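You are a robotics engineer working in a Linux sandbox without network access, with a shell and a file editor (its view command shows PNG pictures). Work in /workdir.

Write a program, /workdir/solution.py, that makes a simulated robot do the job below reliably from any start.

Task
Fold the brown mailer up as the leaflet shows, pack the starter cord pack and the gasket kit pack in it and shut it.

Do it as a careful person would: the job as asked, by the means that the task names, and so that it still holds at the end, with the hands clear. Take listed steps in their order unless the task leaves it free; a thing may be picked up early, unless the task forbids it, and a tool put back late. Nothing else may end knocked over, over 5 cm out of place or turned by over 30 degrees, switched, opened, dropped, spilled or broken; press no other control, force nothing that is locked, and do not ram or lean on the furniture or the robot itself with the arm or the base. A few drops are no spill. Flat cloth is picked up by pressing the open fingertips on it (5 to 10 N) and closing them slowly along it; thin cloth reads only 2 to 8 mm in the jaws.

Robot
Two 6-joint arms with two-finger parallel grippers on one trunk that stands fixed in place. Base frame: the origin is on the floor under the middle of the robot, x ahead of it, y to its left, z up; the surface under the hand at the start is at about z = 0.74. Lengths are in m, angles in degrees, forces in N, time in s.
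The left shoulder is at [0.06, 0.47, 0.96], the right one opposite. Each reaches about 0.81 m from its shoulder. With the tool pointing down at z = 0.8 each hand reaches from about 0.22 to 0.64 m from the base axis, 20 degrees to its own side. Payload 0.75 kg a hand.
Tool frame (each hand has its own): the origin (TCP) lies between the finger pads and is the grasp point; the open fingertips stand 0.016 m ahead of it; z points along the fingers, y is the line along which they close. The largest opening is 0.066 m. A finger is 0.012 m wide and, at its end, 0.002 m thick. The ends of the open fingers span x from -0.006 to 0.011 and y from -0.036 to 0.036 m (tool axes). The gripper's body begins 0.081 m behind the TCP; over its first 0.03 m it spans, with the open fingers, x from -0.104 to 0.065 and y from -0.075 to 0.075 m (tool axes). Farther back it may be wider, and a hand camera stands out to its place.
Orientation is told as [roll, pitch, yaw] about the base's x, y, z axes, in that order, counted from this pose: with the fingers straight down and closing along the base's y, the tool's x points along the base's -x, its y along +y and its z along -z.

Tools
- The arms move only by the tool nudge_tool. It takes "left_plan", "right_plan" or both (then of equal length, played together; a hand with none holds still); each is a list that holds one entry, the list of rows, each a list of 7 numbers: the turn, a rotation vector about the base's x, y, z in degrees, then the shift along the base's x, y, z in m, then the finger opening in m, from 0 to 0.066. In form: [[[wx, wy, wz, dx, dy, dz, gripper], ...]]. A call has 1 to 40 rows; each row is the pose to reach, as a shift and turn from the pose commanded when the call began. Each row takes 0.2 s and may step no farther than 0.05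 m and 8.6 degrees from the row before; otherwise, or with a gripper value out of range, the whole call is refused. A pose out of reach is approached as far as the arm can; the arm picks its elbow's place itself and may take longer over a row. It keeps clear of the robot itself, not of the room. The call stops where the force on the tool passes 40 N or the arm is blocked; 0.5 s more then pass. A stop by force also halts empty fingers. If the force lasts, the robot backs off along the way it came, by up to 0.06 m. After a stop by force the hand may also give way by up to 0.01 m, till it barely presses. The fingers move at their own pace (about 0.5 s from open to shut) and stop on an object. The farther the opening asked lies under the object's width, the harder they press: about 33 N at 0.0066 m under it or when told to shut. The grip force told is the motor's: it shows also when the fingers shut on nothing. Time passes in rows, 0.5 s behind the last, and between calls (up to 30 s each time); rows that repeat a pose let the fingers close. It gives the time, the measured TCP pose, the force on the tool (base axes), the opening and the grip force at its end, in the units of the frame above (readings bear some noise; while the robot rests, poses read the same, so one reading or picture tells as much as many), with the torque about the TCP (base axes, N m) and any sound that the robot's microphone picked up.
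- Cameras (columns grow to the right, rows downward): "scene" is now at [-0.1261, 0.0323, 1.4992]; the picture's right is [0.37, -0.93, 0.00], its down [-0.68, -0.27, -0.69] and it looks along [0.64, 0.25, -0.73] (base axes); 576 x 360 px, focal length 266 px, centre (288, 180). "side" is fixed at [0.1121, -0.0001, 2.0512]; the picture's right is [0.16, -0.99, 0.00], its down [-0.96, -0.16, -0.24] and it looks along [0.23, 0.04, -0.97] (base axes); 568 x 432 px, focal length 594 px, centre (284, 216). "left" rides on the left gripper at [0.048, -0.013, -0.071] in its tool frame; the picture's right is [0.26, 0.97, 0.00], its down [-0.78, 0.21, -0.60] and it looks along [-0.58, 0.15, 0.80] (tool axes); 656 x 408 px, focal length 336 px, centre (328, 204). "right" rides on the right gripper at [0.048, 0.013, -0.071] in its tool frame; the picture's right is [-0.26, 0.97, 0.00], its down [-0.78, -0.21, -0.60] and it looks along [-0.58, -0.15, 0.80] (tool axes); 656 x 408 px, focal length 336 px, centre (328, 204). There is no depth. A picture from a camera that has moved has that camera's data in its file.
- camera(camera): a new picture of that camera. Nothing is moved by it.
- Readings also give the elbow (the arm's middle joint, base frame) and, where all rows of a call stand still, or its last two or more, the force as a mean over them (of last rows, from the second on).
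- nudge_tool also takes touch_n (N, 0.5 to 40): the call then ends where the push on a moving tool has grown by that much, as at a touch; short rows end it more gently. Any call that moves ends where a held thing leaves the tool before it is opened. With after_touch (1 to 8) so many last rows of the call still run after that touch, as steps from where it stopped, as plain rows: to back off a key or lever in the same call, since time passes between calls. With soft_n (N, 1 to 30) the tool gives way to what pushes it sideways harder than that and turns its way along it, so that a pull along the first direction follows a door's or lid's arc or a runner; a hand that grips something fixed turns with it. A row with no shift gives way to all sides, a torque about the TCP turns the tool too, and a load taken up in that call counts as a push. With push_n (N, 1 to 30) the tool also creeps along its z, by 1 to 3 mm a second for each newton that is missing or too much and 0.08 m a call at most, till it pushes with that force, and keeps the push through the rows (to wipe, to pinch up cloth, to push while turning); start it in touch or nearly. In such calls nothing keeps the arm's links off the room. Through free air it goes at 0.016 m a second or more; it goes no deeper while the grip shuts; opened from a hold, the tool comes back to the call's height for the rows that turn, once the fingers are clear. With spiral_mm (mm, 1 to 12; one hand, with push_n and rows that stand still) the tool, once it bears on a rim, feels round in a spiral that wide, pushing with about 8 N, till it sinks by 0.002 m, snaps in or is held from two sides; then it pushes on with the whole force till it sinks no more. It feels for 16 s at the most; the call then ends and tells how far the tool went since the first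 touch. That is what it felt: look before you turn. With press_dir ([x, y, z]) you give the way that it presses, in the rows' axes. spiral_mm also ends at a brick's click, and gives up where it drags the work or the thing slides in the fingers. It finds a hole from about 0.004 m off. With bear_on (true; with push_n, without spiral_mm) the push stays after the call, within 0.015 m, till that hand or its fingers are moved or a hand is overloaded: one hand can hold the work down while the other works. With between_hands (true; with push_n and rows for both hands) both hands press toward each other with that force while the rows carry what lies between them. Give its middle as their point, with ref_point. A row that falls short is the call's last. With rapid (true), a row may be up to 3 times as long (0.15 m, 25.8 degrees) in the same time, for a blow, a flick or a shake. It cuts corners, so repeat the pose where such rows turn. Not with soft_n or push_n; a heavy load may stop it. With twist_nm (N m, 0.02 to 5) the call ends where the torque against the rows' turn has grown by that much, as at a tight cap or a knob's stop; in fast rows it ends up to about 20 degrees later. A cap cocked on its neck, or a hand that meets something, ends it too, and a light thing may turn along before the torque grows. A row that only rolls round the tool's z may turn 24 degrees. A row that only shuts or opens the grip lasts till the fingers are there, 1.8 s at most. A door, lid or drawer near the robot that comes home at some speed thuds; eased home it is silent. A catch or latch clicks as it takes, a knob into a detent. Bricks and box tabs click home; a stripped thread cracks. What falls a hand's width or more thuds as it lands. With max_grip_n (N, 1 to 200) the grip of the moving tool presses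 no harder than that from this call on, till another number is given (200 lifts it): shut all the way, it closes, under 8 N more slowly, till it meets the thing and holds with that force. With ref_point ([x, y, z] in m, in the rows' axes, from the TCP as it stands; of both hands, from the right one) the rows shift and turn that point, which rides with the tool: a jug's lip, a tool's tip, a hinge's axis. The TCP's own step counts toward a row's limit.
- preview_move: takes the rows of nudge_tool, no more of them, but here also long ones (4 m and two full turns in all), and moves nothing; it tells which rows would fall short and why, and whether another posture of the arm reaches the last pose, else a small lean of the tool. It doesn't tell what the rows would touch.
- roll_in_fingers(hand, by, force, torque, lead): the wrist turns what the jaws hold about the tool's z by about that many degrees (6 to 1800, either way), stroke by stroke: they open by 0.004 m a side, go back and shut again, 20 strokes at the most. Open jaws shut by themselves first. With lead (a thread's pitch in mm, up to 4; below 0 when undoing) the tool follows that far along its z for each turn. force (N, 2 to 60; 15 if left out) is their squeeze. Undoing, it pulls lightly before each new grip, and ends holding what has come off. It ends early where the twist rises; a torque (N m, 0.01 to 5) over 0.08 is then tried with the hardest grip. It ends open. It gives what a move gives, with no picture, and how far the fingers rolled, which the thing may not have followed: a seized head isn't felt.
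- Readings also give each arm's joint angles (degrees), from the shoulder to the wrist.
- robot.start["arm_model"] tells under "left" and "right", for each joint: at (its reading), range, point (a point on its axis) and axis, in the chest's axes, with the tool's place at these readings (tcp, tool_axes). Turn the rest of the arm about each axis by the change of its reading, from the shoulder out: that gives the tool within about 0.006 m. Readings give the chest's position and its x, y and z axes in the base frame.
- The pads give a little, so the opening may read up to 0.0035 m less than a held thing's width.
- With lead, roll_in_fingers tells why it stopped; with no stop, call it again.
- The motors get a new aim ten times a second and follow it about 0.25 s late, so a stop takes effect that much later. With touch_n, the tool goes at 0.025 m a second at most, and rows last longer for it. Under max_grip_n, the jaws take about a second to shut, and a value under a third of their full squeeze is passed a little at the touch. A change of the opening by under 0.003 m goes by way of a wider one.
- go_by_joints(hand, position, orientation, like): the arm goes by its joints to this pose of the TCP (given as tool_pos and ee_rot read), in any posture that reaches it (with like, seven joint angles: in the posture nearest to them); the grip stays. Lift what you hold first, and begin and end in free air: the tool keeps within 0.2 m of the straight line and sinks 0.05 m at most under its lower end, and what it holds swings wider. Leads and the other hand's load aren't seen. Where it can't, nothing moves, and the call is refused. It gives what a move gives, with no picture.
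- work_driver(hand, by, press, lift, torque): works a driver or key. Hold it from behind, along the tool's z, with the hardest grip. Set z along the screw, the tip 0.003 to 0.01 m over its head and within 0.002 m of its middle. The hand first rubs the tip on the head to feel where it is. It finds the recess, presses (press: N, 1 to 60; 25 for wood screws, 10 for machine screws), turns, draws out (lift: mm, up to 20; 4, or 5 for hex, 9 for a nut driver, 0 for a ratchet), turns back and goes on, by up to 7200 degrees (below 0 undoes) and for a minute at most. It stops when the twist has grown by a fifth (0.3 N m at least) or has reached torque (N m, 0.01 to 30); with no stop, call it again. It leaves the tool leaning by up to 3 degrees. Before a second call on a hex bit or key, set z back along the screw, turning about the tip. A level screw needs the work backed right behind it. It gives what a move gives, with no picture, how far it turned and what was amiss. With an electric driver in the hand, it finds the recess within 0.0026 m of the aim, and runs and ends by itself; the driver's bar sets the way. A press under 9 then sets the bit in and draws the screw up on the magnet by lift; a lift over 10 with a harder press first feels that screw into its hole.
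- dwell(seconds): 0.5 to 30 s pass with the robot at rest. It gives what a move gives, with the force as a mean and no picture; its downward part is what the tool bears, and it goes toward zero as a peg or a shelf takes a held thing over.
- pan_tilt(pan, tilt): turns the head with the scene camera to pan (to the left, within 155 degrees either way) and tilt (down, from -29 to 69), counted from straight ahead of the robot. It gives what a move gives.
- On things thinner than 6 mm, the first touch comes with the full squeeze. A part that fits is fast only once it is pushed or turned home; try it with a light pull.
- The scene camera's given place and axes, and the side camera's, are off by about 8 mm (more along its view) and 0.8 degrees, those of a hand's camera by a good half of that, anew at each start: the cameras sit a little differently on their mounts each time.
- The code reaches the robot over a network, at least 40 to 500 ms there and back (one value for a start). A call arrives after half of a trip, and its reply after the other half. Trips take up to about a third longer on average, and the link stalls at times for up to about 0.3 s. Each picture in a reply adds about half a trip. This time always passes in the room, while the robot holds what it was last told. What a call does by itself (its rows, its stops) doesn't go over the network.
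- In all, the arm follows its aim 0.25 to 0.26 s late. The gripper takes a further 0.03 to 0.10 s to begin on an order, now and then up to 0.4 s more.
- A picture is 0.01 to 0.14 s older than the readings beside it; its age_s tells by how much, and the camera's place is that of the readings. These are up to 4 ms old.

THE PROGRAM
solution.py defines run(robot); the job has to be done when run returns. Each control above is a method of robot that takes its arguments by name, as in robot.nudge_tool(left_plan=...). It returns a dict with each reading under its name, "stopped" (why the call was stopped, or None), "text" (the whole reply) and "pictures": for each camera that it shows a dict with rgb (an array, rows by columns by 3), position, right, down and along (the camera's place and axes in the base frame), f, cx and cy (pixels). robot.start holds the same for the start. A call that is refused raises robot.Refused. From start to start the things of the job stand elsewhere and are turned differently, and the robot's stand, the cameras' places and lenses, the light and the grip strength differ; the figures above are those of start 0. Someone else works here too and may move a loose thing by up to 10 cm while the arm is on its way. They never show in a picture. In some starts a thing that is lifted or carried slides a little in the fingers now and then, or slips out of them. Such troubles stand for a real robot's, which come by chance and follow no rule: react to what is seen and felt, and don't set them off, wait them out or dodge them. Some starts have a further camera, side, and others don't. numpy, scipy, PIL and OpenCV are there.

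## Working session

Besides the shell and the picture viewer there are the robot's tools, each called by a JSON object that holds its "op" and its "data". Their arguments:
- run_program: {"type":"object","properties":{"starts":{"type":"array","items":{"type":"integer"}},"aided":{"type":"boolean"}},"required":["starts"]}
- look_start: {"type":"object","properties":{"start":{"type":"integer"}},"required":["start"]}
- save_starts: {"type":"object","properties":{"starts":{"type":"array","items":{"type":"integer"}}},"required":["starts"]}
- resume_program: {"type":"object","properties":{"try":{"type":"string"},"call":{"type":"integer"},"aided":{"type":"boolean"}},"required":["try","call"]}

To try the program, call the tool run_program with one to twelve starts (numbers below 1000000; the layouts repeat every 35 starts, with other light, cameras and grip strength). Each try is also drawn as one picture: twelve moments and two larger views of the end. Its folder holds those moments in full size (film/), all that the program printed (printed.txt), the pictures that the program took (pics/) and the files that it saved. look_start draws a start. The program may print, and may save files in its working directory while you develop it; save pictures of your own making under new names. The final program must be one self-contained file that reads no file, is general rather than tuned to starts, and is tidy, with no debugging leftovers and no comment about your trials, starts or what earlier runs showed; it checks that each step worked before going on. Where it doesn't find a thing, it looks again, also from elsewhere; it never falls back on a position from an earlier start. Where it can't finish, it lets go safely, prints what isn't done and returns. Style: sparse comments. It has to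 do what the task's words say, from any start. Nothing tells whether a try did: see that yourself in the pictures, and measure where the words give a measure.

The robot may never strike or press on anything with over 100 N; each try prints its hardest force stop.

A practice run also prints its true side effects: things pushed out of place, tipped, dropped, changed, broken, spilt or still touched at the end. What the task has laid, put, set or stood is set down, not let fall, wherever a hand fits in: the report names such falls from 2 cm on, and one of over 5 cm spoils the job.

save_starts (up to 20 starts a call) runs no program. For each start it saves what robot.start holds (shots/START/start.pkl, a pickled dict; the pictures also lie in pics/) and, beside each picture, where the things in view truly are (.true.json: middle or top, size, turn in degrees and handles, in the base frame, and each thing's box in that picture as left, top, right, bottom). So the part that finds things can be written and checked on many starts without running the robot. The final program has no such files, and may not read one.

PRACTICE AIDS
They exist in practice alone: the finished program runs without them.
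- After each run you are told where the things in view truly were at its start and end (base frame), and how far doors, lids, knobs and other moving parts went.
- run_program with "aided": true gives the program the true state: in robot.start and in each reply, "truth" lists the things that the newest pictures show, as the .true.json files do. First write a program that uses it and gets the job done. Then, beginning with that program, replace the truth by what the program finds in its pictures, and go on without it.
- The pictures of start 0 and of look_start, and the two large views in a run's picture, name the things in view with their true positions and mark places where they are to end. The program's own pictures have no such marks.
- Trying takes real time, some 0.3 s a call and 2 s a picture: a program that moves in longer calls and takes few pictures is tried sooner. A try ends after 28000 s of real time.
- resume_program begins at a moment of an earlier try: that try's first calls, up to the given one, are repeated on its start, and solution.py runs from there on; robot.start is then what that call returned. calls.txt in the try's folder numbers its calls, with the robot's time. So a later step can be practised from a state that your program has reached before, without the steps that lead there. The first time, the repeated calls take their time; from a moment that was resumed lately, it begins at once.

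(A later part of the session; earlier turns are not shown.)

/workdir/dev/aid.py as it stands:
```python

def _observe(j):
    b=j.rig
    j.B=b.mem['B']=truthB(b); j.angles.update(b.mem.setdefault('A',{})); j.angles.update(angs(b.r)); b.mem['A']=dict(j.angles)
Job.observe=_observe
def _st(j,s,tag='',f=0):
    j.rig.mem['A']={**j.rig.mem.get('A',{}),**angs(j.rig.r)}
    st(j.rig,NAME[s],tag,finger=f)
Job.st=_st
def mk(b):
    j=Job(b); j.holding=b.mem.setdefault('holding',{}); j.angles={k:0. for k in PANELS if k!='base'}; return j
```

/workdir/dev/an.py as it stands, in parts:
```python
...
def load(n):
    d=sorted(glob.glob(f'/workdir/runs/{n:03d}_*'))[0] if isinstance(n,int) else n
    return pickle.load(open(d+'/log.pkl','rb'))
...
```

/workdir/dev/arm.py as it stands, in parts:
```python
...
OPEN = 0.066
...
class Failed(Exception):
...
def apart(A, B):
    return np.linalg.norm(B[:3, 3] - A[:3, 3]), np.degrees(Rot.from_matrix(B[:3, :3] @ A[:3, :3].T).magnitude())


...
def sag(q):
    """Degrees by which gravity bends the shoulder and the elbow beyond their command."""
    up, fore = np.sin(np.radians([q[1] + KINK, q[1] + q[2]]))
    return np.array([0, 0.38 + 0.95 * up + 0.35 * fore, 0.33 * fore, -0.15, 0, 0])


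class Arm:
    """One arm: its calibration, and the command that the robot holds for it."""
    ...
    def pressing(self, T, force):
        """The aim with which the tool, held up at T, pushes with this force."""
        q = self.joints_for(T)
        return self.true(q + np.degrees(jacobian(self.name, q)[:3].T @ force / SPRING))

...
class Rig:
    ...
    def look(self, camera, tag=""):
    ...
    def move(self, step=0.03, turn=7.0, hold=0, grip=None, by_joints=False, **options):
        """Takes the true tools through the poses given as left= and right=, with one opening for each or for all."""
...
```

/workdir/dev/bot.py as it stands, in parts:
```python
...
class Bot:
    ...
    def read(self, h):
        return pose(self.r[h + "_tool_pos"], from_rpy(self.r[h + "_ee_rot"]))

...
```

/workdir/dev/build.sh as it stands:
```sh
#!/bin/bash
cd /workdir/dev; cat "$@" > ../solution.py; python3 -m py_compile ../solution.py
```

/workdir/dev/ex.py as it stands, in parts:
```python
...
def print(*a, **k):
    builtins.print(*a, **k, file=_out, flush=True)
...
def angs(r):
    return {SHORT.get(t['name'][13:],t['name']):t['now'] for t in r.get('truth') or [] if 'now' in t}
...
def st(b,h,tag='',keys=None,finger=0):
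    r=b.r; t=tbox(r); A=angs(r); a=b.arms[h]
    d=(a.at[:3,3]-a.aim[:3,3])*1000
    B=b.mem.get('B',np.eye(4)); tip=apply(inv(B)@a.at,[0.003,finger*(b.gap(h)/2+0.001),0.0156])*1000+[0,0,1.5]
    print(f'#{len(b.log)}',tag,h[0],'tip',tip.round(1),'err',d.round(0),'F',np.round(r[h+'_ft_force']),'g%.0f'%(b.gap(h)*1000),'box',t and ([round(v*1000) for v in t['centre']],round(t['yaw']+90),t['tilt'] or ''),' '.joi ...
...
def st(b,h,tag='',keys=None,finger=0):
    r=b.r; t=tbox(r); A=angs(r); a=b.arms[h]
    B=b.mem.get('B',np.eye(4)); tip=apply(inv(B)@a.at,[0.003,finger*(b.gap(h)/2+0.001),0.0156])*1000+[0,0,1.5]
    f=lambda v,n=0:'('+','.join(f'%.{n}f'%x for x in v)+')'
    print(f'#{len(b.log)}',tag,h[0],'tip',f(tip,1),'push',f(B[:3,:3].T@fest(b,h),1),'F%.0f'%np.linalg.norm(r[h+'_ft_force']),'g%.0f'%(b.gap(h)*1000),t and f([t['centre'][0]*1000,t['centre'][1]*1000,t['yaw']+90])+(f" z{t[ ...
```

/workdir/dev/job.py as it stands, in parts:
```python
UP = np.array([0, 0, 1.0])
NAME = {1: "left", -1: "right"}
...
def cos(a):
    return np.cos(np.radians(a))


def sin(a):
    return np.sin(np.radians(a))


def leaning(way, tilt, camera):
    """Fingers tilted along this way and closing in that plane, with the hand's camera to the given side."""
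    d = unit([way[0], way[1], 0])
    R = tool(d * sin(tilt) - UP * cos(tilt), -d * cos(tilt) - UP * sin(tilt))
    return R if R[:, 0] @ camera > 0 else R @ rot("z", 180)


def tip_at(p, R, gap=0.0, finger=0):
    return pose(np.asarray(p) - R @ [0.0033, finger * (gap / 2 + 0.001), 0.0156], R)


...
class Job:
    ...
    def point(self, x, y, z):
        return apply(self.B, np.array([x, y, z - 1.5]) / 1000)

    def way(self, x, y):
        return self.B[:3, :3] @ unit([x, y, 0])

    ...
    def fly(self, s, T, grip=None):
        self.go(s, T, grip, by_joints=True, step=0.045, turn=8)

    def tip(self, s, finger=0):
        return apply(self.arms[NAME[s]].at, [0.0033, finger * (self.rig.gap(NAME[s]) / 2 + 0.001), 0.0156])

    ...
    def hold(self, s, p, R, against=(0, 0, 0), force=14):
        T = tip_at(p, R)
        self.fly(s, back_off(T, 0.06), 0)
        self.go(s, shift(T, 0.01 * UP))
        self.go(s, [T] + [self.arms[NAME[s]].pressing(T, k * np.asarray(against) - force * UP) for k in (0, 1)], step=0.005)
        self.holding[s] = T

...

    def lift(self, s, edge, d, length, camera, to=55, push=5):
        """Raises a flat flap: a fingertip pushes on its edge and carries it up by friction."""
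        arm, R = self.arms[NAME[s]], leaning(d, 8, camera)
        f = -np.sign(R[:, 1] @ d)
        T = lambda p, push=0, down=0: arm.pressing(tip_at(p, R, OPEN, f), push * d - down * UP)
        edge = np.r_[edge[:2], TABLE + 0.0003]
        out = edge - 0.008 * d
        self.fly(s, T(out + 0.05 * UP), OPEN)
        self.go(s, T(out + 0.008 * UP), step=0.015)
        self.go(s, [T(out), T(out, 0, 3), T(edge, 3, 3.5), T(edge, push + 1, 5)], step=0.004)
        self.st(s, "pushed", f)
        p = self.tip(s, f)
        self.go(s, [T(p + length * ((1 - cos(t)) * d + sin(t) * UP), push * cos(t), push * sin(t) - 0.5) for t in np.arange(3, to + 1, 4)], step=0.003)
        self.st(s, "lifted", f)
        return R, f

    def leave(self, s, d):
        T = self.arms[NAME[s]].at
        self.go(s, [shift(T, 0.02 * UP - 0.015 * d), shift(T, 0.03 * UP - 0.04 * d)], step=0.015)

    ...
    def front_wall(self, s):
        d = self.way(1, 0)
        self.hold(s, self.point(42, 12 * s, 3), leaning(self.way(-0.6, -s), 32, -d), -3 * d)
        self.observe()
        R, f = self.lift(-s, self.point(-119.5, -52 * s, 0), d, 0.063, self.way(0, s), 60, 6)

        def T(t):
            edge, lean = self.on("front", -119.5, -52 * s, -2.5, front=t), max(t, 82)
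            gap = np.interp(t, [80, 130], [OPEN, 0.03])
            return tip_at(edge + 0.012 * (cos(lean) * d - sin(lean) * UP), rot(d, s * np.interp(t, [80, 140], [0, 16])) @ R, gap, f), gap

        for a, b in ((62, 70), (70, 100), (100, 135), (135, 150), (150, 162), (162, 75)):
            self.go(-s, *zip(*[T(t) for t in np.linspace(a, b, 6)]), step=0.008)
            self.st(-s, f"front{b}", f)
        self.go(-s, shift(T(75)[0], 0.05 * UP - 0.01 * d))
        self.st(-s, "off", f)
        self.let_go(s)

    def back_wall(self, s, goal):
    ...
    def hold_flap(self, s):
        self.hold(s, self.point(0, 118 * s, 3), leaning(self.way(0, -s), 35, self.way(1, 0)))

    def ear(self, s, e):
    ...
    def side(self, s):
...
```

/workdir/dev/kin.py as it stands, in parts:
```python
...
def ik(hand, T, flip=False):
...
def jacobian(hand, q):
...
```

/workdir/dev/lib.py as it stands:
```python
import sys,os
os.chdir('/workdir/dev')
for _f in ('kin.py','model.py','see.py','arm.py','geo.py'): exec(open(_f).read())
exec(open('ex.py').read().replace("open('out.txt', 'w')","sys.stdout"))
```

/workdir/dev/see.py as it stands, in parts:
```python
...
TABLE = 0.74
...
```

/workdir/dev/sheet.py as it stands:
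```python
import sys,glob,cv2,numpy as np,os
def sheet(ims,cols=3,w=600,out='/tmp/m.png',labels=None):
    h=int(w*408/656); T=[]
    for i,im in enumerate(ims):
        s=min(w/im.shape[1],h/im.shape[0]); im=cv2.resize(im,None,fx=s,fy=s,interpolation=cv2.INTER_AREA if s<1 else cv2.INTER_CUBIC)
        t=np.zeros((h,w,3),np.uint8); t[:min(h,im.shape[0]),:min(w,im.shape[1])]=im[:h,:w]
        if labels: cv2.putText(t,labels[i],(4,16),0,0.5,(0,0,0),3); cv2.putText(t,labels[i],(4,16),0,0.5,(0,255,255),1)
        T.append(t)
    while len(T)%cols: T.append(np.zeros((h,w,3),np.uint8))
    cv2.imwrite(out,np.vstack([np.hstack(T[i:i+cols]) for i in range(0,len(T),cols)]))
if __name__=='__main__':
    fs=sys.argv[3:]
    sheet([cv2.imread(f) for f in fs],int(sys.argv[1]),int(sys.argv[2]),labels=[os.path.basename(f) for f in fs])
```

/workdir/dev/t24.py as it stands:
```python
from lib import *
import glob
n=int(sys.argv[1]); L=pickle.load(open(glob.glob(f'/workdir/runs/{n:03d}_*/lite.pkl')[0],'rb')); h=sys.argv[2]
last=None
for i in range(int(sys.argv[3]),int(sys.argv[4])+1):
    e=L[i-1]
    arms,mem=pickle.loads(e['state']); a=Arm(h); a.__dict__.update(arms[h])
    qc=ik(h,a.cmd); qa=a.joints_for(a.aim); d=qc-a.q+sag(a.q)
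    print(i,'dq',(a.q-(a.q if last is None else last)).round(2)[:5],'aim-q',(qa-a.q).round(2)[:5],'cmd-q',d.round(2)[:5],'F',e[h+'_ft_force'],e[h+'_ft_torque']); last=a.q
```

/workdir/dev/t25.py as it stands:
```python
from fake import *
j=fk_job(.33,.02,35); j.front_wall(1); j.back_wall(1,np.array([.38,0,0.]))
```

```bash
cd /workdir/dev; cat > e17.py <<'E'
def lift3(j,s,edge,d,length,camera,push,ft,tilt=8,counter=0.8):
    arm, R = j.arms[NAME[s]], leaning(d, tilt, camera); oa=j.arms[NAME[-s]]; H=j.holding[-s]
    f = -np.sign(R[:, 1] @ d)
    T = lambda p, push=0, down=0: arm.pressing(tip_at(p, R, OPEN, f), push * d - down * UP)
    O = lambda c,dn=14: oa.pressing(H,-c*d-dn*UP)
    edge = np.r_[edge[:2], TABLE + 0.0003]
    out = edge - 0.008 * d
    j.fly(s, T(out + 0.05 * UP), OPEN)
    j.go(s, T(out + 0.008 * UP), step=0.015)
    j.go(s, [T(out), T(out, 0, 3), T(edge, 3, 3), T(edge, 5, 3)], step=0.004); j.st(s,'p',f)
    p = j.tip(s, f)
    def A(t,k=1): return T(p + length * ((1 - cos(t)) * d + sin(t) * UP), push * cos(t)+k*ft*sin(t), push * sin(t) - k*ft*cos(t))
    j.rig.move(**{NAME[s]:[T(p,push,2),A(0,0)],NAME[-s]:[O(push*counter*0.7),O(push*counter)]},step=0.004); j.st(s,'load',f); j.st(-s,'  hold')
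    for ts in ([0,3,6],[9,12,15],[19,23,27],[31,35,39,43,47,51,55]):
        if j.rig.move(**{NAME[s]:[A(t) for t in ts],NAME[-s]:[O(push*counter*cos(t)) for t in ts]},step=0.004): raise Failed('stop')
        j.st(s,f'a{ts[-1]}',f)
        if ts[-1]>10 and angs(j.rig.r)['front']<5: break
    p = j.tip(s, f)
    j.rig.move(**{NAME[s]:[T(p + 0.02 * UP - 0.005 * d), T(p + 0.04 * UP - 0.01 * d)],NAME[-s]:[O(0),O(0)]}, step=0.015); j.st(s,'off',f)
def go(b,robot):
    j=mk(b); j.observe(); s=1
    d, camera = j.way(1, 0), j.way(0, s)
    j.hold(s, j.point(42, -30 * s, 3), leaning(j.way(-0.6, -s), 32, -d)); j.observe()
    for push,ft in ((7,4),(10,5)):
        lift3(j,-s, j.point(-119.5, -40 * s, 0), d, 0.063, camera,push,ft); j.observe()
        if j.angles['front']>6: break
E
./build.sh kin.py model.py see.py arm.py ex.py job.py aid.py e17.py; echo "29 9" > resume.txt
```

```text
(no output)
```

{"op": "resume_program", "data": {"try": "029_start4", "call": 9, "aided": true}}

```text
start 4: the program crashed; ended at 51 s after 19 calls; force stops 1, the hardest at 40 N; side effects: mailer is still touched; picture: runs/033_start4/film.png
truly, at the start (base frame, m): brown mailer middle [0.304, -0.021, 0.741], turned -88.0 degrees; starter cord pack middle [0.364, 0.355, 0.749], turned -8.0 degrees; brown mailer inside top [0.308, -0.021, 0.743], turned -88.0 degrees; gasket kit pack middle [0.498, -0.245, 0.749], turned 27.0 degrees; brown mailer left back ear middle [0.386, 0.097, 0.741], turned to 0.0 degrees (shut 90.0, open 0.0); brown mailer left inner wall middle [0.296, 0.173, 0.741], turned to 0.0 degrees (shut 90.0, open 0.0); brown mailer left wall top middle [0.297, 0.139, 0.741], turned to 0.0 degrees (shut 90.0, open 0.0); brown mailer left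 outer wall middle [0.299, 0.104, 0.741], turned to -0.0 degrees (shut 90.0, open 0.0); brown mailer left lid wing middle [0.474, 0.091, 0.741], turned to 0.0 degrees (shut 90.0, open 0.0); brown mailer right outer wall middle [0.309, -0.146, 0.741], turned to -0.0 degrees (shut 90.0, open 0.0); brown mailer right front ear middle [0.222, -0.14, 0.741], turned to -0.0 degrees (shut 90.0, open 0.0); brown mailer left front ear middle [0.213, 0.09, 0.741], turned to -0.0 degrees (shut 90.0, open 0.0); brown mailer front wall middle [0.217, -0.025, 0.741], turned to 0.0 degrees (shut 90.0, open 0.0); brown mailer back wall middle [0.392, -0.017, 0.741], turned to -0.0 degrees (shut 90.0, open 0.0); brown mailer right wall top middle [0.311, -0.181, 0.741], turned to 0.0 degrees (shut 90.0, open 0.0); brown mailer right back ear middle [0.396, -0.132, 0.741], turned to 0.0 degrees (shut 90.0, open 0.0)
truly, at the end (base frame, m): brown mailer middle [0.335, 0.029, 0.741], turned -56.0 degrees; starter cord pack middle [0.364, 0.355, 0.749], turned -8.0 degrees; brown mailer inside top [0.339, 0.031, 0.743], turned -56.0 degrees; gasket kit pack middle [0.498, -0.245, 0.749], turned 27.0 degrees; brown mailer back wall middle [0.409, 0.077, 0.742], turned to 0.0 degrees (shut 90.0, open 0.0); brown mailer front wall middle [0.264, -0.019, 0.751], turned to 17.9 degrees (shut 90.0, open 0.0); brown mailer right front ear middle [0.328, -0.114, 0.751], turned to 0.0 degrees (shut 90.0, open 0.0); brown mailer right back ear middle [0.471, -0.019, 0.742], turned to 0.3 degrees (shut 90.0, open 0.0); brown mailer right outer wall middle [0.405, -0.075, 0.742], turned to 0.4 degrees (shut 90.0, open 0.0); brown mailer right wall top middle [0.424, -0.104, 0.742], turned to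 0.0 degrees (shut 90.0, open 0.0); brown mailer lid middle [0.481, 0.125, 0.742], turned to -0.1 degrees (shut 90.0, open 0.0); brown mailer left back ear middle [0.344, 0.172, 0.742], turned to 0.1 degrees (shut 90.0, open 0.0); brown mailer left outer wall middle [0.266, 0.133, 0.742], turned to 0.2 degrees (shut 90.0, open 0.0); brown mailer right lid wing middle [0.539, 0.038, 0.742], turned to 0.2 degrees (shut 90.0, open 0.0); brown mailer left front ear middle [0.201, 0.077, 0.751], turned to 0.1 degrees (shut 90.0, open 0.0); brown mailer right inner wall middle [0.443, -0.133, 0.742], turned to -0.0 degrees (shut 90.0, open 0.0)
truly, parts that move: brown mailer left back ear turns from 90 (shut) to 0 (open) degrees: 0 at the start, 0 to 0.1 on the way, 0.1 at the end; brown mailer left inner wall turns from 90 (shut) to 0 (open) degrees: 0 at the start, 0 to 0 on the way, -0 at the end; brown mailer left wall top turns from 90 (shut) to 0 (open) degrees: 0 at the start, 0 to 0 on the way, 0 at the end; brown mailer left outer wall turns from 90 (shut) to 0 (open) degrees: -0 at the start, -0 to 0.2 on the way, 0.2 at the end; brown mailer left lid wing turns from 90 (shut) to 0 (open) degrees: 0 at the start, 0 to 0 on the way, 0 at the end; brown mailer right outer wall turns from 90 (shut) to 0 (open) degrees: -0 at the start, -0 to 0.7 on the way, 0.4 at the end; brown mailer right front ear turns from 90 (shut) to 0 (open) degrees: -0 at the start, -0 to -0 on the way, 0 at the end; brown mailer left front ear turns from 90 (shut) to 0 (open) degrees: -0 at the start, -0 to 0.1 on the way, 0.1 at the end
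Traceback (most recent call last):
  File "solution.py", line 530, in run
    try: go(b,robot)
         ~~^^^^^^^^^
  File "solution.py", line 797, in go
    lift3(j,-s, j.point(-119.5, -40 * s, 0), d, 0.063, camera,push,ft); j.observe()
    ~~~~~^^^^^^^^^^^^^^^^^^^^^^^^^^^^^^^^^^^^^^^^^^^^^^^^^^^^^^^^^^^^^
  File "solution.py", line 787, in lift3
    if j.rig.move(**{NAME[s]:[A(t) for t in ts],NAME[-s]:[O(push*counter*cos(t)) for t in ts]},step=0.004): raise Failed('stop')
                                                                                                            ^^^^^^^^^^^^^^^^^^^^
<run_path>.Failed: stop
```

```bash
cat $(ls -d /workdir/runs/* | tail -1)/out.txt
```

```text
resumed 29 9 15.5 15.7
#15 p r tip (-118.1,-41.4,0.5) push (4.3,0.6,-3.1) F17 g66 (327,20,34)  
#16 load r tip (-116.5,-40.7,0.2) push (5.7,-0.5,1.2) F19 g66 (328,22,34)  
#16   hold l tip (43.0,-26.7,3.0) push (-5.7,-3.4,-16.1) F19 g0 (328,22,34)  
#17 a6 r tip (-115.9,-40.3,3.2) push (3.1,-2.1,10.6) F18 g66 (328,23,34) front=3 
#18 a15 r tip (-115.0,-40.2,12.4) push (4.0,-2.2,9.4) F18 g66 (328,23,34) front=11 
#19 a27 r tip (-97.1,-41.3,33.7) push (1.4,0.1,-0.1) F6 g66 (328,23,34)  
#20 off r tip (-109.6,-43.5,70.5) push (0.4,0.6,2.6) F8 g66 (328,23,34)  
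#23 p r tip (-116.9,-41.2,0.1) push (3.2,0.1,-1.6) F14 g66 (331,23,33)  
#24 load r tip (-112.8,-39.3,0.0) push (6.8,-1.4,2.5) F17 g66 (334,27,33)  
#24   hold l tip (39.0,-28.1,3.0) push (-7.9,-4.6,-17.0) F23 g0 (334,27,33)  
#25 a6 r tip (-111.4,-38.9,3.5) push (4.0,-3.0,12.2) F20 g66 (334,28,33) front=3 
#26 a15 r tip (-110.5,-39.2,11.5) push (4.1,-3.3,12.2) F22 g66 (334,28,33) front=10 
#27 a27 r tip (-107.5,-39.4,21.1) push (4.4,-3.7,12.0) F21 g66 (334,28,33) front=20 
STOP stopped in row 7 (left hand): the force on the tool passed its limit at 40 N (the readings are from after the stop); the commanded pose is now the measured one
```

```bash
cd /workdir/dev; python3 t24.py 33 right 14 28;  python3 t24.py 33 left 14 28; python3 sheet.py 2 900 ../runs/033_start4/film/1[01]*.png; ls ../runs/033_start4/film
```

```text
14 dq [0. 0. 0. 0. 0.] aim-q [-0.01  0.47 -0.91 -0.15  0.52] cmd-q [ 0.14  1.48 -0.44 -0.32  0.28] F [2.2, 3.3, 3.5] [-0.18, 0.12, -0.04]
15 dq [-0.73  2.34 -2.56 -0.07 -0.13] aim-q [-0.28  0.23 -0.45 -0.49 -0.72] cmd-q [-0.43  0.   -0.93 -0.66 -0.96] F [-10.8, -12.9, 2.3] [-0.22, 0.35, -0.02]
16 dq [-0.06  0.07 -0.06  0.13 -0.44] aim-q [-0.64 -0.14 -0.95 -0.78 -0.84] cmd-q [-0.79 -1.17 -1.43 -0.95 -1.08] F [-13.6, -12.6, -2.1] [-0.42, 0.44, -0.05]
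17 dq [ 0.04 -0.18 -0.46 -0.12  0.92] aim-q [-0.75 -1.13 -0.81 -0.63 -1.09] cmd-q [-0.9  -2.14 -1.3  -0.62 -0.85] F [-11.3, -10.9, -8.8] [0.24, 0.12, 0.0]
18 dq [-0.11 -1.18 -0.07  0.32  1.04] aim-q [-0.82 -0.87 -1.19 -0.82 -0.67] cmd-q [-0.97 -1.89 -1.67 -0.74 -0.43] F [-11.6, -10.3, -9.5] [0.16, -0.05, 0.04]
19 dq [-1.1  -1.72 -2.06 -0.29  1.56] aim-q [-0.07  0.06 -0.31 -0.31 -0.03] cmd-q [-0.22 -0.96 -0.79 -0.14  0.21] F [-2.2, -2.2, -5.1] [0.07, -0.01, -0.05]
20 dq [ 0.18 -3.94 -1.65  1.42  9.15] aim-q [ 0.2  -0.24 -0.33 -0.31 -0.14] cmd-q [ 0.35 -1.26  0.15 -0.14  0.1 ] F [3.5, 5.5, -4.8] [0.2, -0.16, -0.01]
21 dq [ 1.39  0.36  3.77 -0.63 -4.71] aim-q [ 0.41 -0.02  0.38 -0.29 -0.38] cmd-q [ 0.56  1.    0.86 -0.46 -0.62] F [1.4, 3.2, 3.7] [-0.19, 0.11, 0.0]
22 dq [ 0.24  5.21  0.89 -0.67 -5.91] aim-q [ 0.25  0.03  0.22 -0.2  -0.43] cmd-q [ 0.4   1.05  0.7  -0.37 -0.67] F [1.2, 2.4, 3.1] [-0.22, 0.17, -0.04]
23 dq [-0.5   2.09 -1.71 -0.1  -1.01] aim-q [-0.26  0.04 -0.18 -0.52 -0.78] cmd-q [-0.41 -0.18 -0.66 -0.69 -1.02] F [-9.5, -10.8, 1.1] [-0.47, 0.32, 0.11]
24 dq [-0.13  0.11 -0.2   0.24 -0.98] aim-q [-0.89 -0.28 -1.1  -1.21 -1.06] cmd-q [-1.04 -1.31 -1.58 -1.38 -1.3 ] F [-13.6, -9.7, -3.1] [-0.55, 0.4, 0.1]
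25 dq [-0.02 -0.22 -0.48 -0.08  0.84] aim-q [-0.96 -1.29 -0.99 -1.12 -1.3 ] cmd-q [-1.11 -2.3  -1.48 -1.16 -1.06] F [-13.4, -12.6, -8.9] [0.16, 0.18, -0.04]
26 dq [-0.14 -0.96 -0.19  0.27  1.08] aim-q [-1.   -1.19 -1.22 -1.28 -0.94] cmd-q [-1.15 -2.2  -1.71 -1.23 -0.7 ] F [-15.3, -14.6, -7.4] [0.16, 0.15, 0.06]
27 dq [-0.16 -0.85 -0.82 -0.04  1.72] aim-q [-1.18 -1.02 -1.55 -1.03 -0.42] cmd-q [-1.33 -2.04 -2.04 -0.86 -0.18] F [-15.1, -13.0, -6.6] [0.1, 0.1, 0.06]
28 dq [-1.45 -0.66 -4.91 -0.36  5.3 ] aim-q [ 0. -0.  0. -0.  0.] cmd-q [ 0.    1.32  0.27 -0.15  0.  ] F [-6.2, -10.1, 2.6] [-0.22, 0.18, -0.07]
14 dq [0. 0. 0. 0. 0.] aim-q [ 0.05  1.77  0.68 -1.77  0.35] cmd-q [ 0.2   2.79  1.17 -1.94  0.59] F [6.8, -7.7, 16.1] [-0.1, -0.24, -0.03]
15 dq [-0.08 -0.01 -0.02 -0.24  0.14] aim-q [ 0.13  1.79  0.7  -1.54  0.22] cmd-q [ 0.28  2.8   1.19 -1.71  0.46] F [5.6, -3.8, 18.1] [-0.14, -0.27, 0.16]
16 dq [-0.11 -0.12  0.07 -0.42  0.87] aim-q [ 1.59  1.96  0.74 -0.66  0.76] cmd-q [ 1.74  2.97  1.23 -0.49  1.  ] F [10.2, 2.3, 15.8] [-0.02, -0.47, 0.22]
17 dq [ 0.01  0.01  0.02 -0.01  0.07] aim-q [ 1.58  1.95  0.71 -0.66  0.69] cmd-q [ 1.71  2.96  1.2  -0.83  0.9 ] F [9.6, 1.6, 18.6] [-0.01, -0.37, 0.12]
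18 dq [-0.01 -0.01  0.02  0.01 -0.  ] aim-q [ 1.55  1.96  0.69 -0.68  0.65] cmd-q [ 1.63  2.95  1.16 -0.85  0.77] F [9.4, 1.7, 19.4] [0.01, -0.34, 0.08]
19 dq [ 0.03 -0.   -0.02 -0.03 -0.  ] aim-q [ 1.42  1.96  0.7  -0.69  0.54] cmd-q [ 1.39  2.93  1.14 -0.86  0.48] F [10.4, -0.5, 18.7] [-0.01, -0.08, -0.13]
20 dq [ 0.19 -0.07  0.12 -0.41 -0.53] aim-q [ 0.02  1.99  0.48 -0.69 -0.19] cmd-q [-0.13  2.77  0.48 -0.86 -0.43] F [-9.6, 10.1, 22.3] [-0.13, 0.0, 0.03]
21 dq [ 0.01  0.01 -0.02 -0.02  0.  ] aim-q [ 0.01  1.98  0.5  -0.67 -0.19] cmd-q [-0.14  2.76  0.5  -0.84 -0.43] F [-9.0, 9.1, 21.2] [-0.08, -0.01, 0.09]
22 dq [-0.02  0.04 -0.08 -0.05  0.09] aim-q [ 0.03  1.94  0.58 -0.62 -0.28] cmd-q [-0.12  2.72  0.58 -0.79 -0.52] F [-7.2, 8.3, 21.6] [-0.08, 0.02, 0.04]
23 dq [-0.14 -0.01 -0.01 -0.05 -0.1 ] aim-q [ 0.17  1.95  0.59 -0.57 -0.18] cmd-q [ 0.02  2.73  0.59 -0.74 -0.42] F [-9.0, 12.9, 29.2] [-0.31, 0.22, -0.27]
24 dq [-0.11 -0.08  0.3   1.2   0.59] aim-q [ 2.21  2.1   0.45 -1.12  1.25] cmd-q [ 2.36  3.11  0.94 -0.95  1.49] F [16.0, -0.7, 16.8] [0.02, -0.45, 0.16]
25 dq [ 0.16 -0.08 -0.1  -1.03  0.61] aim-q [ 2.04  2.18  0.55 -0.09  0.62] cmd-q [ 2.17  3.19  1.03 -0.26  0.82] F [4.3, 9.9, 19.4] [-0.11, -0.47, 0.27]
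26 dq [ 0.03 -0.    0.05  0.05  0.09] aim-q [ 1.96  2.18  0.49 -0.15  0.47] cmd-q [ 2.    3.17  0.96 -0.32  0.54] F [8.0, 7.2, 19.1] [-0.04, -0.18, 0.06]
27 dq [ 0.04 -0.   -0.03 -0.27 -0.1 ] aim-q [1.77 2.18 0.52 0.07 0.42] cmd-q [ 1.66  3.12  0.94 -0.1   0.22] F [4.0, 8.7, 21.3] [-0.11, -0.08, 0.1]
28 dq [ 0.54 -0.04 -0.12 -0.25 -0.73] aim-q [-0. -0.  0. -0.  0.] cmd-q [ 0.    1.4   0.24 -0.15  0.  ] F [0.7, -3.0, 2.6] [0.01, -0.21, 0.12]
00_14s.png
01_20s.png
02_20s.png
03_26s.png
04_33s.png
05_33s.png
06_38s.png
07_38s.png
08_44s.png
09_51s.png
10_51s.png
11_51s.png
```

View /workdir/runs/033_start4/film.png

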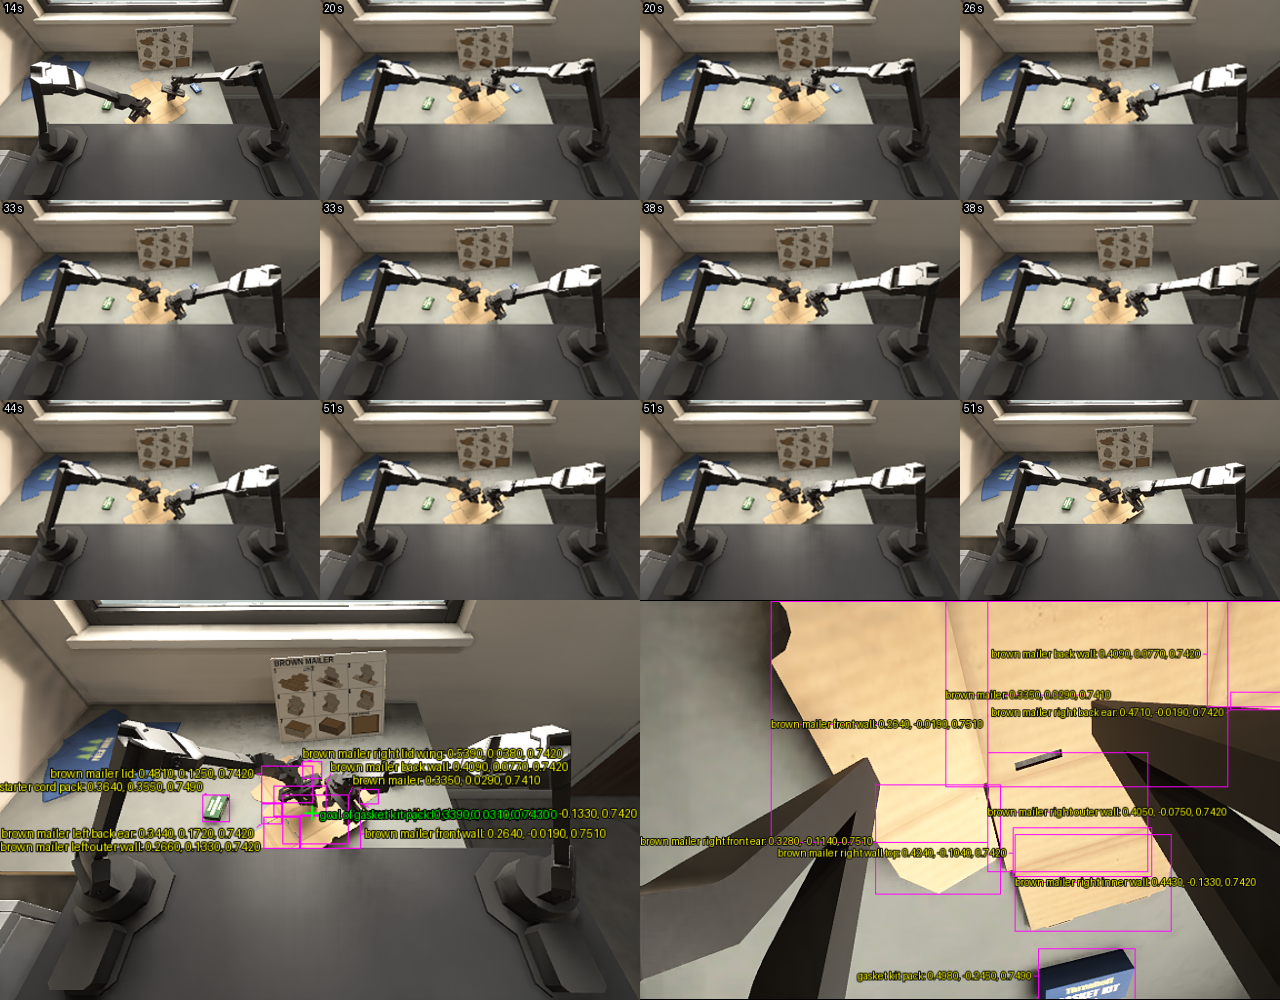

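```bash
cd /workdir/dev
python3 - <<'E'
s=open('job.py').read()
a=s.index('    def lift(self'); b=s.index('    def leave')
s=s[:a]+'''    def lift(self, s, edge, d, length, camera, to=55, push=5, carry=0.5, tilt=8, gently=False):
        """Raises a flat flap: a fingertip pushes on its edge and carries it up by friction."""
        arm, R = self.arms[NAME[s]], leaning(d, tilt, camera)
        f = -np.sign(R[:, 1] @ d)
        T = lambda p, push=0, down=0: arm.pressing(tip_at(p, R, OPEN, f), push * d - down * UP)
        edge = np.r_[edge[:2], TABLE + 0.0003]
        out = edge - 0.008 * d
        if apart(arm.aim, T(out))[0] > 0.04:
            self.fly(s, T(out + 0.05 * UP), OPEN)
        self.go(s, T(out + 0.008 * UP), step=0.015)
        self.go(s, [T(out), T(out, 0, 3), T(edge, 3, 3.5), T(edge, 6, 4)], step=0.004)
        self.st(s, "pushed", f)
        p = self.tip(s, f)
        arc = lambda t: T(p + length * ((1 - cos(t)) * d + sin(t) * UP), push * cos(t) + carry * sin(t), push * sin(t) - carry * cos(t))
        self.go(s, [T(p, push, 1)] + [arc(t) for t in np.arange(0, to + 1, 4)], step=0.004)
        self.st(s, "lifted", f)
        if gently:
            self.go(s, [T(p + 0.006 * UP, 5, -3), T(p + 0.006 * UP, 0, -1), T(out + 0.007 * UP)], step=0.003)
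            self.st(s, "left", f)
        return R, f

'''+s[b:]
s=s.replace('''        R, f = self.lift(-s, self.point(-119.5, -52 * s, 0), d, 0.063, self.way(0, s), 60, 6)
''','''        self.lift(-s, self.point(-119.5, -52 * s, 0), d, 0.063, self.way(0, s), 12, 7, 4, gently=True)
        R, f = self.lift(-s, self.point(-119.5, -52 * s, 0), d, 0.063, self.way(0, s), 60, 5, 6, 14)
''')
s=s.replace("max(t, 82)","max(t, 76)")
s=s.replace("self.point(42, 12 * s, 3), leaning(self.way(-0.6, -s), 32, -d), -3 * d)","self.point(42, 0, 3), leaning(self.way(-0.6, -s), 30, -d), -4 * d)")
open('job.py','w').write(s)
E
python3 t25.py 2>&1 | head -12; cat > e16.py <<'E'
def go(b,robot):
    j=mk(b); j.observe()
    j.front_wall(1); j.observe()
    if j.angles['front']<60: return
    j.back_wall(1,np.array([0.38,0,0.])); b.look('side'); j.observe()
    j.hold_flap(-1); j.observe()
    j.ear(1,1); j.observe(); j.ear(1,-1); j.observe()
    j.side(1)
E
./build.sh kin.py model.py see.py arm.py ex.py job.py aid.py e16.py; echo "29 9" > resume.txt
```

```text
pushed  l:q3>99 q4 5..48 q5 25..59 q6 10..33 r:q3>100 q4 -6..-1 q5 36..61 q6 46..121 | r:body/plate:23 l:body/table:23
lifted  r:q3>97 q4 -6..-6 q5 37..38 q6 119..120 | 
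left  r:q3>98 q4 -6..-5 q5 38..39 q6 120..121 | r:body/plate:25
pushed  r:q3>106 q4 -14..-13 q5 29..30 q6 128..130 | r:body/plate:13
lifted  r:q3>95 q4 -13..-10 q5 29..40 q6 121..127 | 
front70  r:q3>95 q4 -9..-9 q5 40..41 q6 121..122 | 
front100  r:q3>92 q4 -9..-1 q5 40..42 q6 113..121 | 
front135  r:q3>91 q4 -1..16 q5 36..40 q6 97..113 | 
front150  r:q3>89 q4 16..19 q5 35..36 q6 94..97 | 
front162  r:q3>88 q4 19..19 q5 35..35 q6 94..94 | r:cam/other:20
front75  r:q3>88 q4 -9..19 q5 35..42 q6 94..121 | r:cam/other:20
off  r:q3>94 q4 -8..-8 q5 48..48 q6 120..120 | 
```

{"op": "resume_program", "data": {"try": "029_start4", "call": 9, "aided": true}}

```text
start 4: the program crashed; ended at 31 s after 7 calls; force stops 1, the hardest at 40 N; side effects: none; picture: runs/034_start4/film.png
truly, at the start (base frame, m): brown mailer middle [0.304, -0.021, 0.741], turned -88.0 degrees; starter cord pack middle [0.364, 0.355, 0.749], turned -8.0 degrees; brown mailer inside top [0.308, -0.021, 0.743], turned -88.0 degrees; gasket kit pack middle [0.498, -0.245, 0.749], turned 27.0 degrees; brown mailer left back ear middle [0.386, 0.097, 0.741], turned to 0.0 degrees (shut 90.0, open 0.0); brown mailer left inner wall middle [0.296, 0.173, 0.741], turned to 0.0 degrees (shut 90.0, open 0.0); brown mailer left wall top middle [0.297, 0.139, 0.741], turned to 0.0 degrees (shut 90.0, open 0.0); brown mailer left outer wall middle [0.299, 0.104, 0.741], turned to -0.0 degrees (shut 90.0, open 0.0); brown mailer left lid wing middle [0.474, 0.091, 0.741], turned to 0.0 degrees (shut 90.0, open 0.0); brown mailer right outer wall middle [0.309, -0.146, 0.741], turned to -0.0 degrees (shut 90.0, open 0.0); brown mailer right front ear middle [0.222, -0.14, 0.741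], turned to -0.0 degrees (shut 90.0, open 0.0); brown mailer left front ear middle [0.213, 0.09, 0.741], turned to -0.0 degrees (shut 90.0, open 0.0); brown mailer front wall middle [0.217, -0.025, 0.741], turned to 0.0 degrees (shut 90.0, open 0.0); brown mailer back wall middle [0.392, -0.017, 0.741], turned to -0.0 degrees (shut 90.0, open 0.0); brown mailer right wall top middle [0.311, -0.181, 0.741], turned to 0.0 degrees (shut 90.0, open 0.0); brown mailer right back ear middle [0.396, -0.132, 0.741], turned to 0.0 degrees (shut 90.0, open 0.0)
truly, at the end (base frame, m): brown mailer middle [0.326, 0.024, 0.742], turned -55.0 degrees; starter cord pack middle [0.364, 0.355, 0.749], turned -8.0 degrees; brown mailer inside top [0.329, 0.026, 0.743], turned -55.0 degrees; gasket kit pack middle [0.498, -0.245, 0.749], turned 27.0 degrees; brown mailer back wall middle [0.398, 0.074, 0.742], turned to 0.1 degrees (shut 90.0, open 0.0); brown mailer right front ear middle [0.321, -0.12, 0.742], turned to 0.1 degrees (shut 90.0, open 0.0); brown mailer front wall middle [0.254, -0.027, 0.742], turned to -0.0 degrees (shut 90.0, open 0.0); brown mailer right outer wall middle [0.398, -0.079, 0.742], turned to 0.1 degrees (shut 90.0, open 0.0); brown mailer left back ear middle [0.331, 0.168, 0.742], turned to 0.1 degrees (shut 90.0, open 0.0); brown mailer right back ear middle [0.463, -0.02, 0.742], turned to 0.2 degrees (shut 90.0, open 0.0); brown mailer lid middle [0.469, 0.124, 0.742], turned to -0.1 degrees (shut 90.0, open 0.0); brown mailer left outer wall middle [0.254, 0.126, 0.742], turned to 0.5 degrees (shut 90.0, open 0.0); brown mailer right wall top middle [0.418, -0.107, 0.742], turned to -0.1 degrees (shut 90.0, open 0.0); brown mailer right inner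 wall middle [0.437, -0.135, 0.742], turned to -0.0 degrees (shut 90.0, open 0.0); brown mailer left lid wing middle [0.408, 0.21, 0.742], turned to 0.1 degrees (shut 90.0, open 0.0); brown mailer left wall top middle [0.234, 0.155, 0.742], turned to 0.0 degrees (shut 90.0, open 0.0)
truly, parts that move: brown mailer left back ear turns from 90 (shut) to 0 (open) degrees: 0 at the start, 0 to 0.1 on the way, 0.1 at the end; brown mailer left inner wall turns from 90 (shut) to 0 (open) degrees: 0 at the start, 0 to 0 on the way, -0 at the end; brown mailer left wall top turns from 90 (shut) to 0 (open) degrees: 0 at the start, 0 to 0 on the way, 0 at the end; brown mailer left outer wall turns from 90 (shut) to 0 (open) degrees: -0 at the start, -0 to 0.5 on the way, 0.5 at the end; brown mailer left lid wing turns from 90 (shut) to 0 (open) degrees: 0 at the start, 0 to 0.1 on the way, 0.1 at the end; brown mailer right outer wall turns from 90 (shut) to 0 (open) degrees: -0 at the start, -0 to 0.1 on the way, 0.1 at the end; brown mailer right front ear turns from 90 (shut) to 0 (open) degrees: -0 at the start, -0 to 0.1 on the way, 0.1 at the end; brown mailer left front ear turns from 90 (shut) to 0 (open) degrees: -0 at the start, -0 to -0 on the way, 0 at the end
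Traceback (most recent call last):
  File "solution.py", line 530, in run
    try: go(b,robot)
         ~~^^^^^^^^^
  File "solution.py", line 781, in go
    j.front_wall(1); j.observe()
    ~~~~~~~~~~~~^^^
  File "solution.py", line 663, in front_wall
    self.lift(-s, self.point(-119.5, -52 * s, 0), d, 0.063, self.way(0, s), 12, 7, 4, gently=True)
    ~~~~~~~~~^^^^^^^^^^^^^^^^^^^^^^^^^^^^^^^^^^^^^^^^^^^^^^^^^^^^^^^^^^^^^^^^^^^^^^^^^^^^^^^^^^^^^
  File "solution.py", line 633, in lift
    self.go(s, [T(p, push, 1)] + [arc(t) for t in np.arange(0, to + 1, 4)], step=0.004)
    ~~~~~~~^^^^^^^^^^^^^^^^^^^^^^^^^^^^^^^^^^^^^^^^^^^^^^^^^^^^^^^^^^^^^^^^^^^^^^^^^^^^
  File "solution.py", line 597, in go
    raise Failed(f"the {h} hand was stopped")
<run_path>.Failed: the right hand was stopped
```

```bash
cat $(ls -d /workdir/runs/* | tail -1)/out.txt
```

```text
resumed 29 9 15.5 15.7
#15 pushed r tip (-120.2,-53.2,0.0) push (6.3,0.4,-4.2) F27 g66 (324,20,34)  
STOP stopped in row 5 (left hand): the force on the tool passed its limit at 40 N (the readings are from after the stop); the commanded pose is now the measured one
```

```bash
cd /workdir/dev; cat > t26.py <<'E'
from lib import *
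import glob
n=int(sys.argv[1]); L=pickle.load(open(glob.glob(f'/workdir/runs/{n:03d}_*/lite.pkl')[0],'rb')); h=sys.argv[2]
last=None
for i in range(int(sys.argv[3]),int(sys.argv[4])+1):
    e=L[i-1]
    arms,mem=pickle.loads(e['state']); a=Arm(h); a.__dict__.update(arms[h])
    qc=ik(h,a.cmd); d=qc-a.q+sag(a.q)
    tau=-jacobian(h,a.q).T@np.r_[e[h+'_ft_force'],e[h+'_ft_torque']]
    print(i,'q',a.q.round(0)[1:5],'dq',(a.q-(a.q if last is None else last)).round(2)[:5],'cmd-q',d.round(2)[:5],'tau',tau.round(2)[:5],'F',np.round(e[h+'_ft_force'])); last=a.q
E
python3 t26.py 33 left 11 27; python3 t26.py 34 left 11 15;  python3 t26.py 33 right 14 27
```

```text
11 q [42. 91. 50. 31.] dq [0. 0. 0. 0. 0.] cmd-q [ 0.35  1.12 -0.61 -0.11 -0.42] tau [-0.83  0.33 -2.54  0.44 -1.66] F [-7.  7.  4.]
12 q [43. 91. 52. 30.] dq [ 0.2   1.32 -0.06  1.36 -1.16] cmd-q [ 0.15  2.76  1.28 -1.61  0.58] tau [ 0.77 10.51  9.03 -1.49  2.05] F [ 8. -9. 14.]
13 q [43. 91. 52. 30.] dq [-0.04 -0.01  0.07  0.3  -0.  ] cmd-q [ 0.2   2.77  1.21 -1.91  0.58] tau [ 1.02 11.25  9.21 -1.49  1.91] F [ 8. -8. 16.]
14 q [43. 91. 52. 30.] dq [-0.   -0.02  0.04  0.03 -0.01] cmd-q [ 0.2   2.79  1.17 -1.94  0.59] tau [ 0.4  11.02  8.82 -1.43  1.67] F [ 7. -8. 16.]
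15 q [43. 91. 52. 30.] dq [-0.08 -0.01 -0.02 -0.24  0.14] cmd-q [ 0.28  2.8   1.19 -1.71  0.46] tau [ 1.35 11.43  8.11 -1.36  1.56] F [ 6. -4. 18.]
16 q [43. 91. 51. 31.] dq [-0.11 -0.12  0.07 -0.42  0.87] cmd-q [ 1.74  2.97  1.23 -0.49  1.  ] tau [ 5.42 10.01  7.09 -0.6   2.59] F [10.  2. 16.]
17 q [43. 91. 51. 31.] dq [ 0.01  0.01  0.02 -0.01  0.07] cmd-q [ 1.71  2.96  1.2  -0.83  0.9 ] tau [ 4.83 11.45  7.84 -0.8   2.35] F [10.  2. 19.]
18 q [43. 91. 51. 31.] dq [-0.01 -0.01  0.02  0.01 -0.  ] cmd-q [ 1.63  2.95  1.16 -0.85  0.77] tau [ 4.73 11.8   7.96 -0.81  2.26] F [ 9.  2. 19.]
19 q [43. 91. 51. 31.] dq [ 0.03 -0.   -0.02 -0.03 -0.  ] cmd-q [ 1.39  2.93  1.14 -0.86  0.48] tau [ 4.24 11.7   8.43 -0.95  2.15] F [10. -0. 19.]
20 q [43. 92. 51. 31.] dq [ 0.19 -0.07  0.12 -0.41 -0.53] cmd-q [-0.13  2.77  0.48 -0.86 -0.43] tau [-0.83  9.38  1.35 -0.54 -1.86] F [-10.  10.  22.]
21 q [43. 92. 51. 31.] dq [ 0.01  0.01 -0.02 -0.02  0.  ] cmd-q [-0.14  2.76  0.5  -0.84 -0.43] tau [-0.84  8.98  1.43 -0.58 -1.7 ] F [-9.  9. 21.]
22 q [43. 91. 51. 31.] dq [-0.02  0.04 -0.08 -0.05  0.09] cmd-q [-0.12  2.72  0.58 -0.79 -0.52] tau [-0.37  9.54  2.22 -0.64 -1.38] F [-7.  8. 22.]
23 q [43. 91. 51. 31.] dq [-0.14 -0.01 -0.01 -0.05 -0.1 ] cmd-q [ 0.02  2.73  0.59 -0.74 -0.42] tau [ 0.08 12.79  2.77 -0.69 -2.05] F [-9. 13. 29.]
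24 q [43. 92. 52. 31.] dq [-0.11 -0.08  0.3   1.2   0.59] cmd-q [ 2.36  3.11  0.94 -0.95  1.49] tau [ 6.89 11.71  9.67 -0.86  3.7 ] F [16. -1. 17.]
25 q [43. 92. 51. 32.] dq [ 0.16 -0.08 -0.1  -1.03  0.61] cmd-q [ 2.17  3.19  1.03 -0.26  0.82] tau [ 5.36 10.06  4.56 -0.26  1.34] F [ 4. 10. 19.]
26 q [43. 92. 51. 32.] dq [ 0.03 -0.    0.05  0.05  0.09] cmd-q [ 2.    3.17  0.96 -0.32  0.54] tau [ 5.88 10.53  5.91 -0.42  1.74] F [ 8.  7. 19.]
27 q [43. 92. 51. 32.] dq [ 0.04 -0.   -0.03 -0.27 -0.1 ] cmd-q [ 1.66  3.12  0.94 -0.1   0.22] tau [ 4.66 10.92  5.05 -0.54  0.88] F [ 4.  9. 21.]
11 q [38. 98. 51. 30.] dq [0. 0. 0. 0. 0.] cmd-q [ 0.36  0.97 -0.56 -0.2  -0.45] tau [-0.68  0.39 -2.43  0.38 -1.51] F [-6.  7.  4.]
12 q [39. 98. 52. 29.] dq [ 0.23  1.16  0.11  1.59 -0.9 ] cmd-q [ 1.06  2.77  1.21 -0.9   1.18] tau [ 3.31 10.71  9.52 -1.21  2.9 ] F [12. -6. 15.]
13 q [39. 98. 52. 29.] dq [-0.01 -0.03  0.04  0.05  0.27] cmd-q [ 1.07  2.8   1.17 -0.96  0.9 ] tau [ 2.95 11.06  9.08 -1.17  2.46] F [10. -4. 17.]
14 q [39. 99. 52. 29.] dq [ 0.02 -0.04  0.08  0.06 -0.04] cmd-q [ 1.05  2.83  1.09 -1.02  0.94] tau [ 3.27 10.83  8.83 -1.09  2.53] F [10. -4. 17.]
15 q [39. 99. 53. 29.] dq [-0.02 -0.02  0.08  0.08 -0.02] cmd-q [ 1.07  2.85  1.01 -1.09  0.96] tau [ 3.95 11.09  8.29 -1.04  2.4 ] F [10. -1. 18.]
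14 q [ 32. 103.  -2.  37.] dq [0. 0. 0. 0. 0.] cmd-q [ 0.14  1.48 -0.44 -0.32  0.28] tau [0.23 2.09 2.24 0.03 0.66] F [2. 3. 4.]
15 q [ 34. 101.  -2.  37.] dq [-0.73  2.34 -2.56 -0.07 -0.13] cmd-q [-0.43  0.   -0.93 -0.66 -0.96] tau [-1.56 -2.48 -6.51 -0.64 -3.51] F [-11. -13.   2.]
16 q [ 34. 101.  -2.  36.] dq [-0.06  0.07 -0.06  0.13 -0.44] cmd-q [-0.79 -1.17 -1.43 -0.95 -1.08] tau [-2.74 -4.93 -8.23 -0.97 -4.05] F [-14. -13.  -2.]
17 q [ 34. 100.  -2.  37.] dq [ 0.04 -0.18 -0.46 -0.12  0.92] cmd-q [-0.9  -2.14 -1.3  -0.62 -0.85] tau [-2.23 -6.77 -8.06 -0.84 -3.02] F [-11. -11.  -9.]
18 q [ 33. 100.  -2.  38.] dq [-0.11 -1.18 -0.07  0.32  1.04] cmd-q [-0.97 -1.89 -1.67 -0.74 -0.43] tau [-2.52 -6.88 -8.05 -0.74 -2.97] F [-12. -10. -10.]
19 q [31. 98. -2. 40.] dq [-1.1  -1.72 -2.06 -0.29  1.56] cmd-q [-0.22 -0.96 -0.79 -0.14  0.21] tau [-0.35 -2.85 -2.47 -0.19 -0.71] F [-2. -2. -5.]
20 q [27. 96. -1. 49.] dq [ 0.18 -3.94 -1.65  1.42  9.15] cmd-q [ 0.35 -1.26  0.15 -0.14  0.1 ] tau [ 0.2  -1.19  1.29  0.1   1.41] F [ 4.  6. -5.]
21 q [ 27. 100.  -1.  44.] dq [ 1.39  0.36  3.77 -0.63 -4.71] cmd-q [ 0.56  1.    0.86 -0.46 -0.62] tau [-0.11  1.97  2.09 -0.02  0.58] F [1. 3. 4.]
22 q [ 33. 101.  -2.  38.] dq [ 0.24  5.21  0.89 -0.67 -5.91] cmd-q [ 0.4   1.05  0.7  -0.37 -0.67] tau [ 0.02  1.64  1.57 -0.05  0.35] F [1. 2. 3.]
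23 q [35. 99. -2. 37.] dq [-0.5   2.09 -1.71 -0.1  -1.01] cmd-q [-0.41 -0.18 -0.66 -0.69 -1.02] tau [-1.64 -2.76 -5.97 -0.43 -3.27] F [-10. -11.   1.]
24 q [35. 99. -2. 36.] dq [-0.13  0.11 -0.2   0.24 -0.98] cmd-q [-1.04 -1.31 -1.58 -1.38 -1.3 ] tau [-3.59 -5.02 -7.49 -0.95 -3.67] F [-14. -10.  -3.]
25 q [35. 99. -2. 37.] dq [-0.02 -0.22 -0.48 -0.08  0.84] cmd-q [-1.11 -2.3  -1.48 -1.16 -1.06] tau [-2.72 -7.45 -9.18 -1.01 -3.62] F [-13. -13.  -9.]
26 q [34. 98. -2. 38.] dq [-0.14 -0.96 -0.19  0.27  1.08] cmd-q [-1.15 -2.2  -1.71 -1.23 -0.7 ] tau [-3.16 -7.07 -9.81 -1.02 -4.09] F [-15. -15.  -7.]
27 q [33. 98. -2. 40.] dq [-0.16 -0.85 -0.82 -0.04  1.72] cmd-q [-1.33 -2.04 -2.04 -0.86 -0.18] tau [-3.42 -6.29 -8.96 -1.06 -3.8 ] F [-15. -13.  -7.]
```

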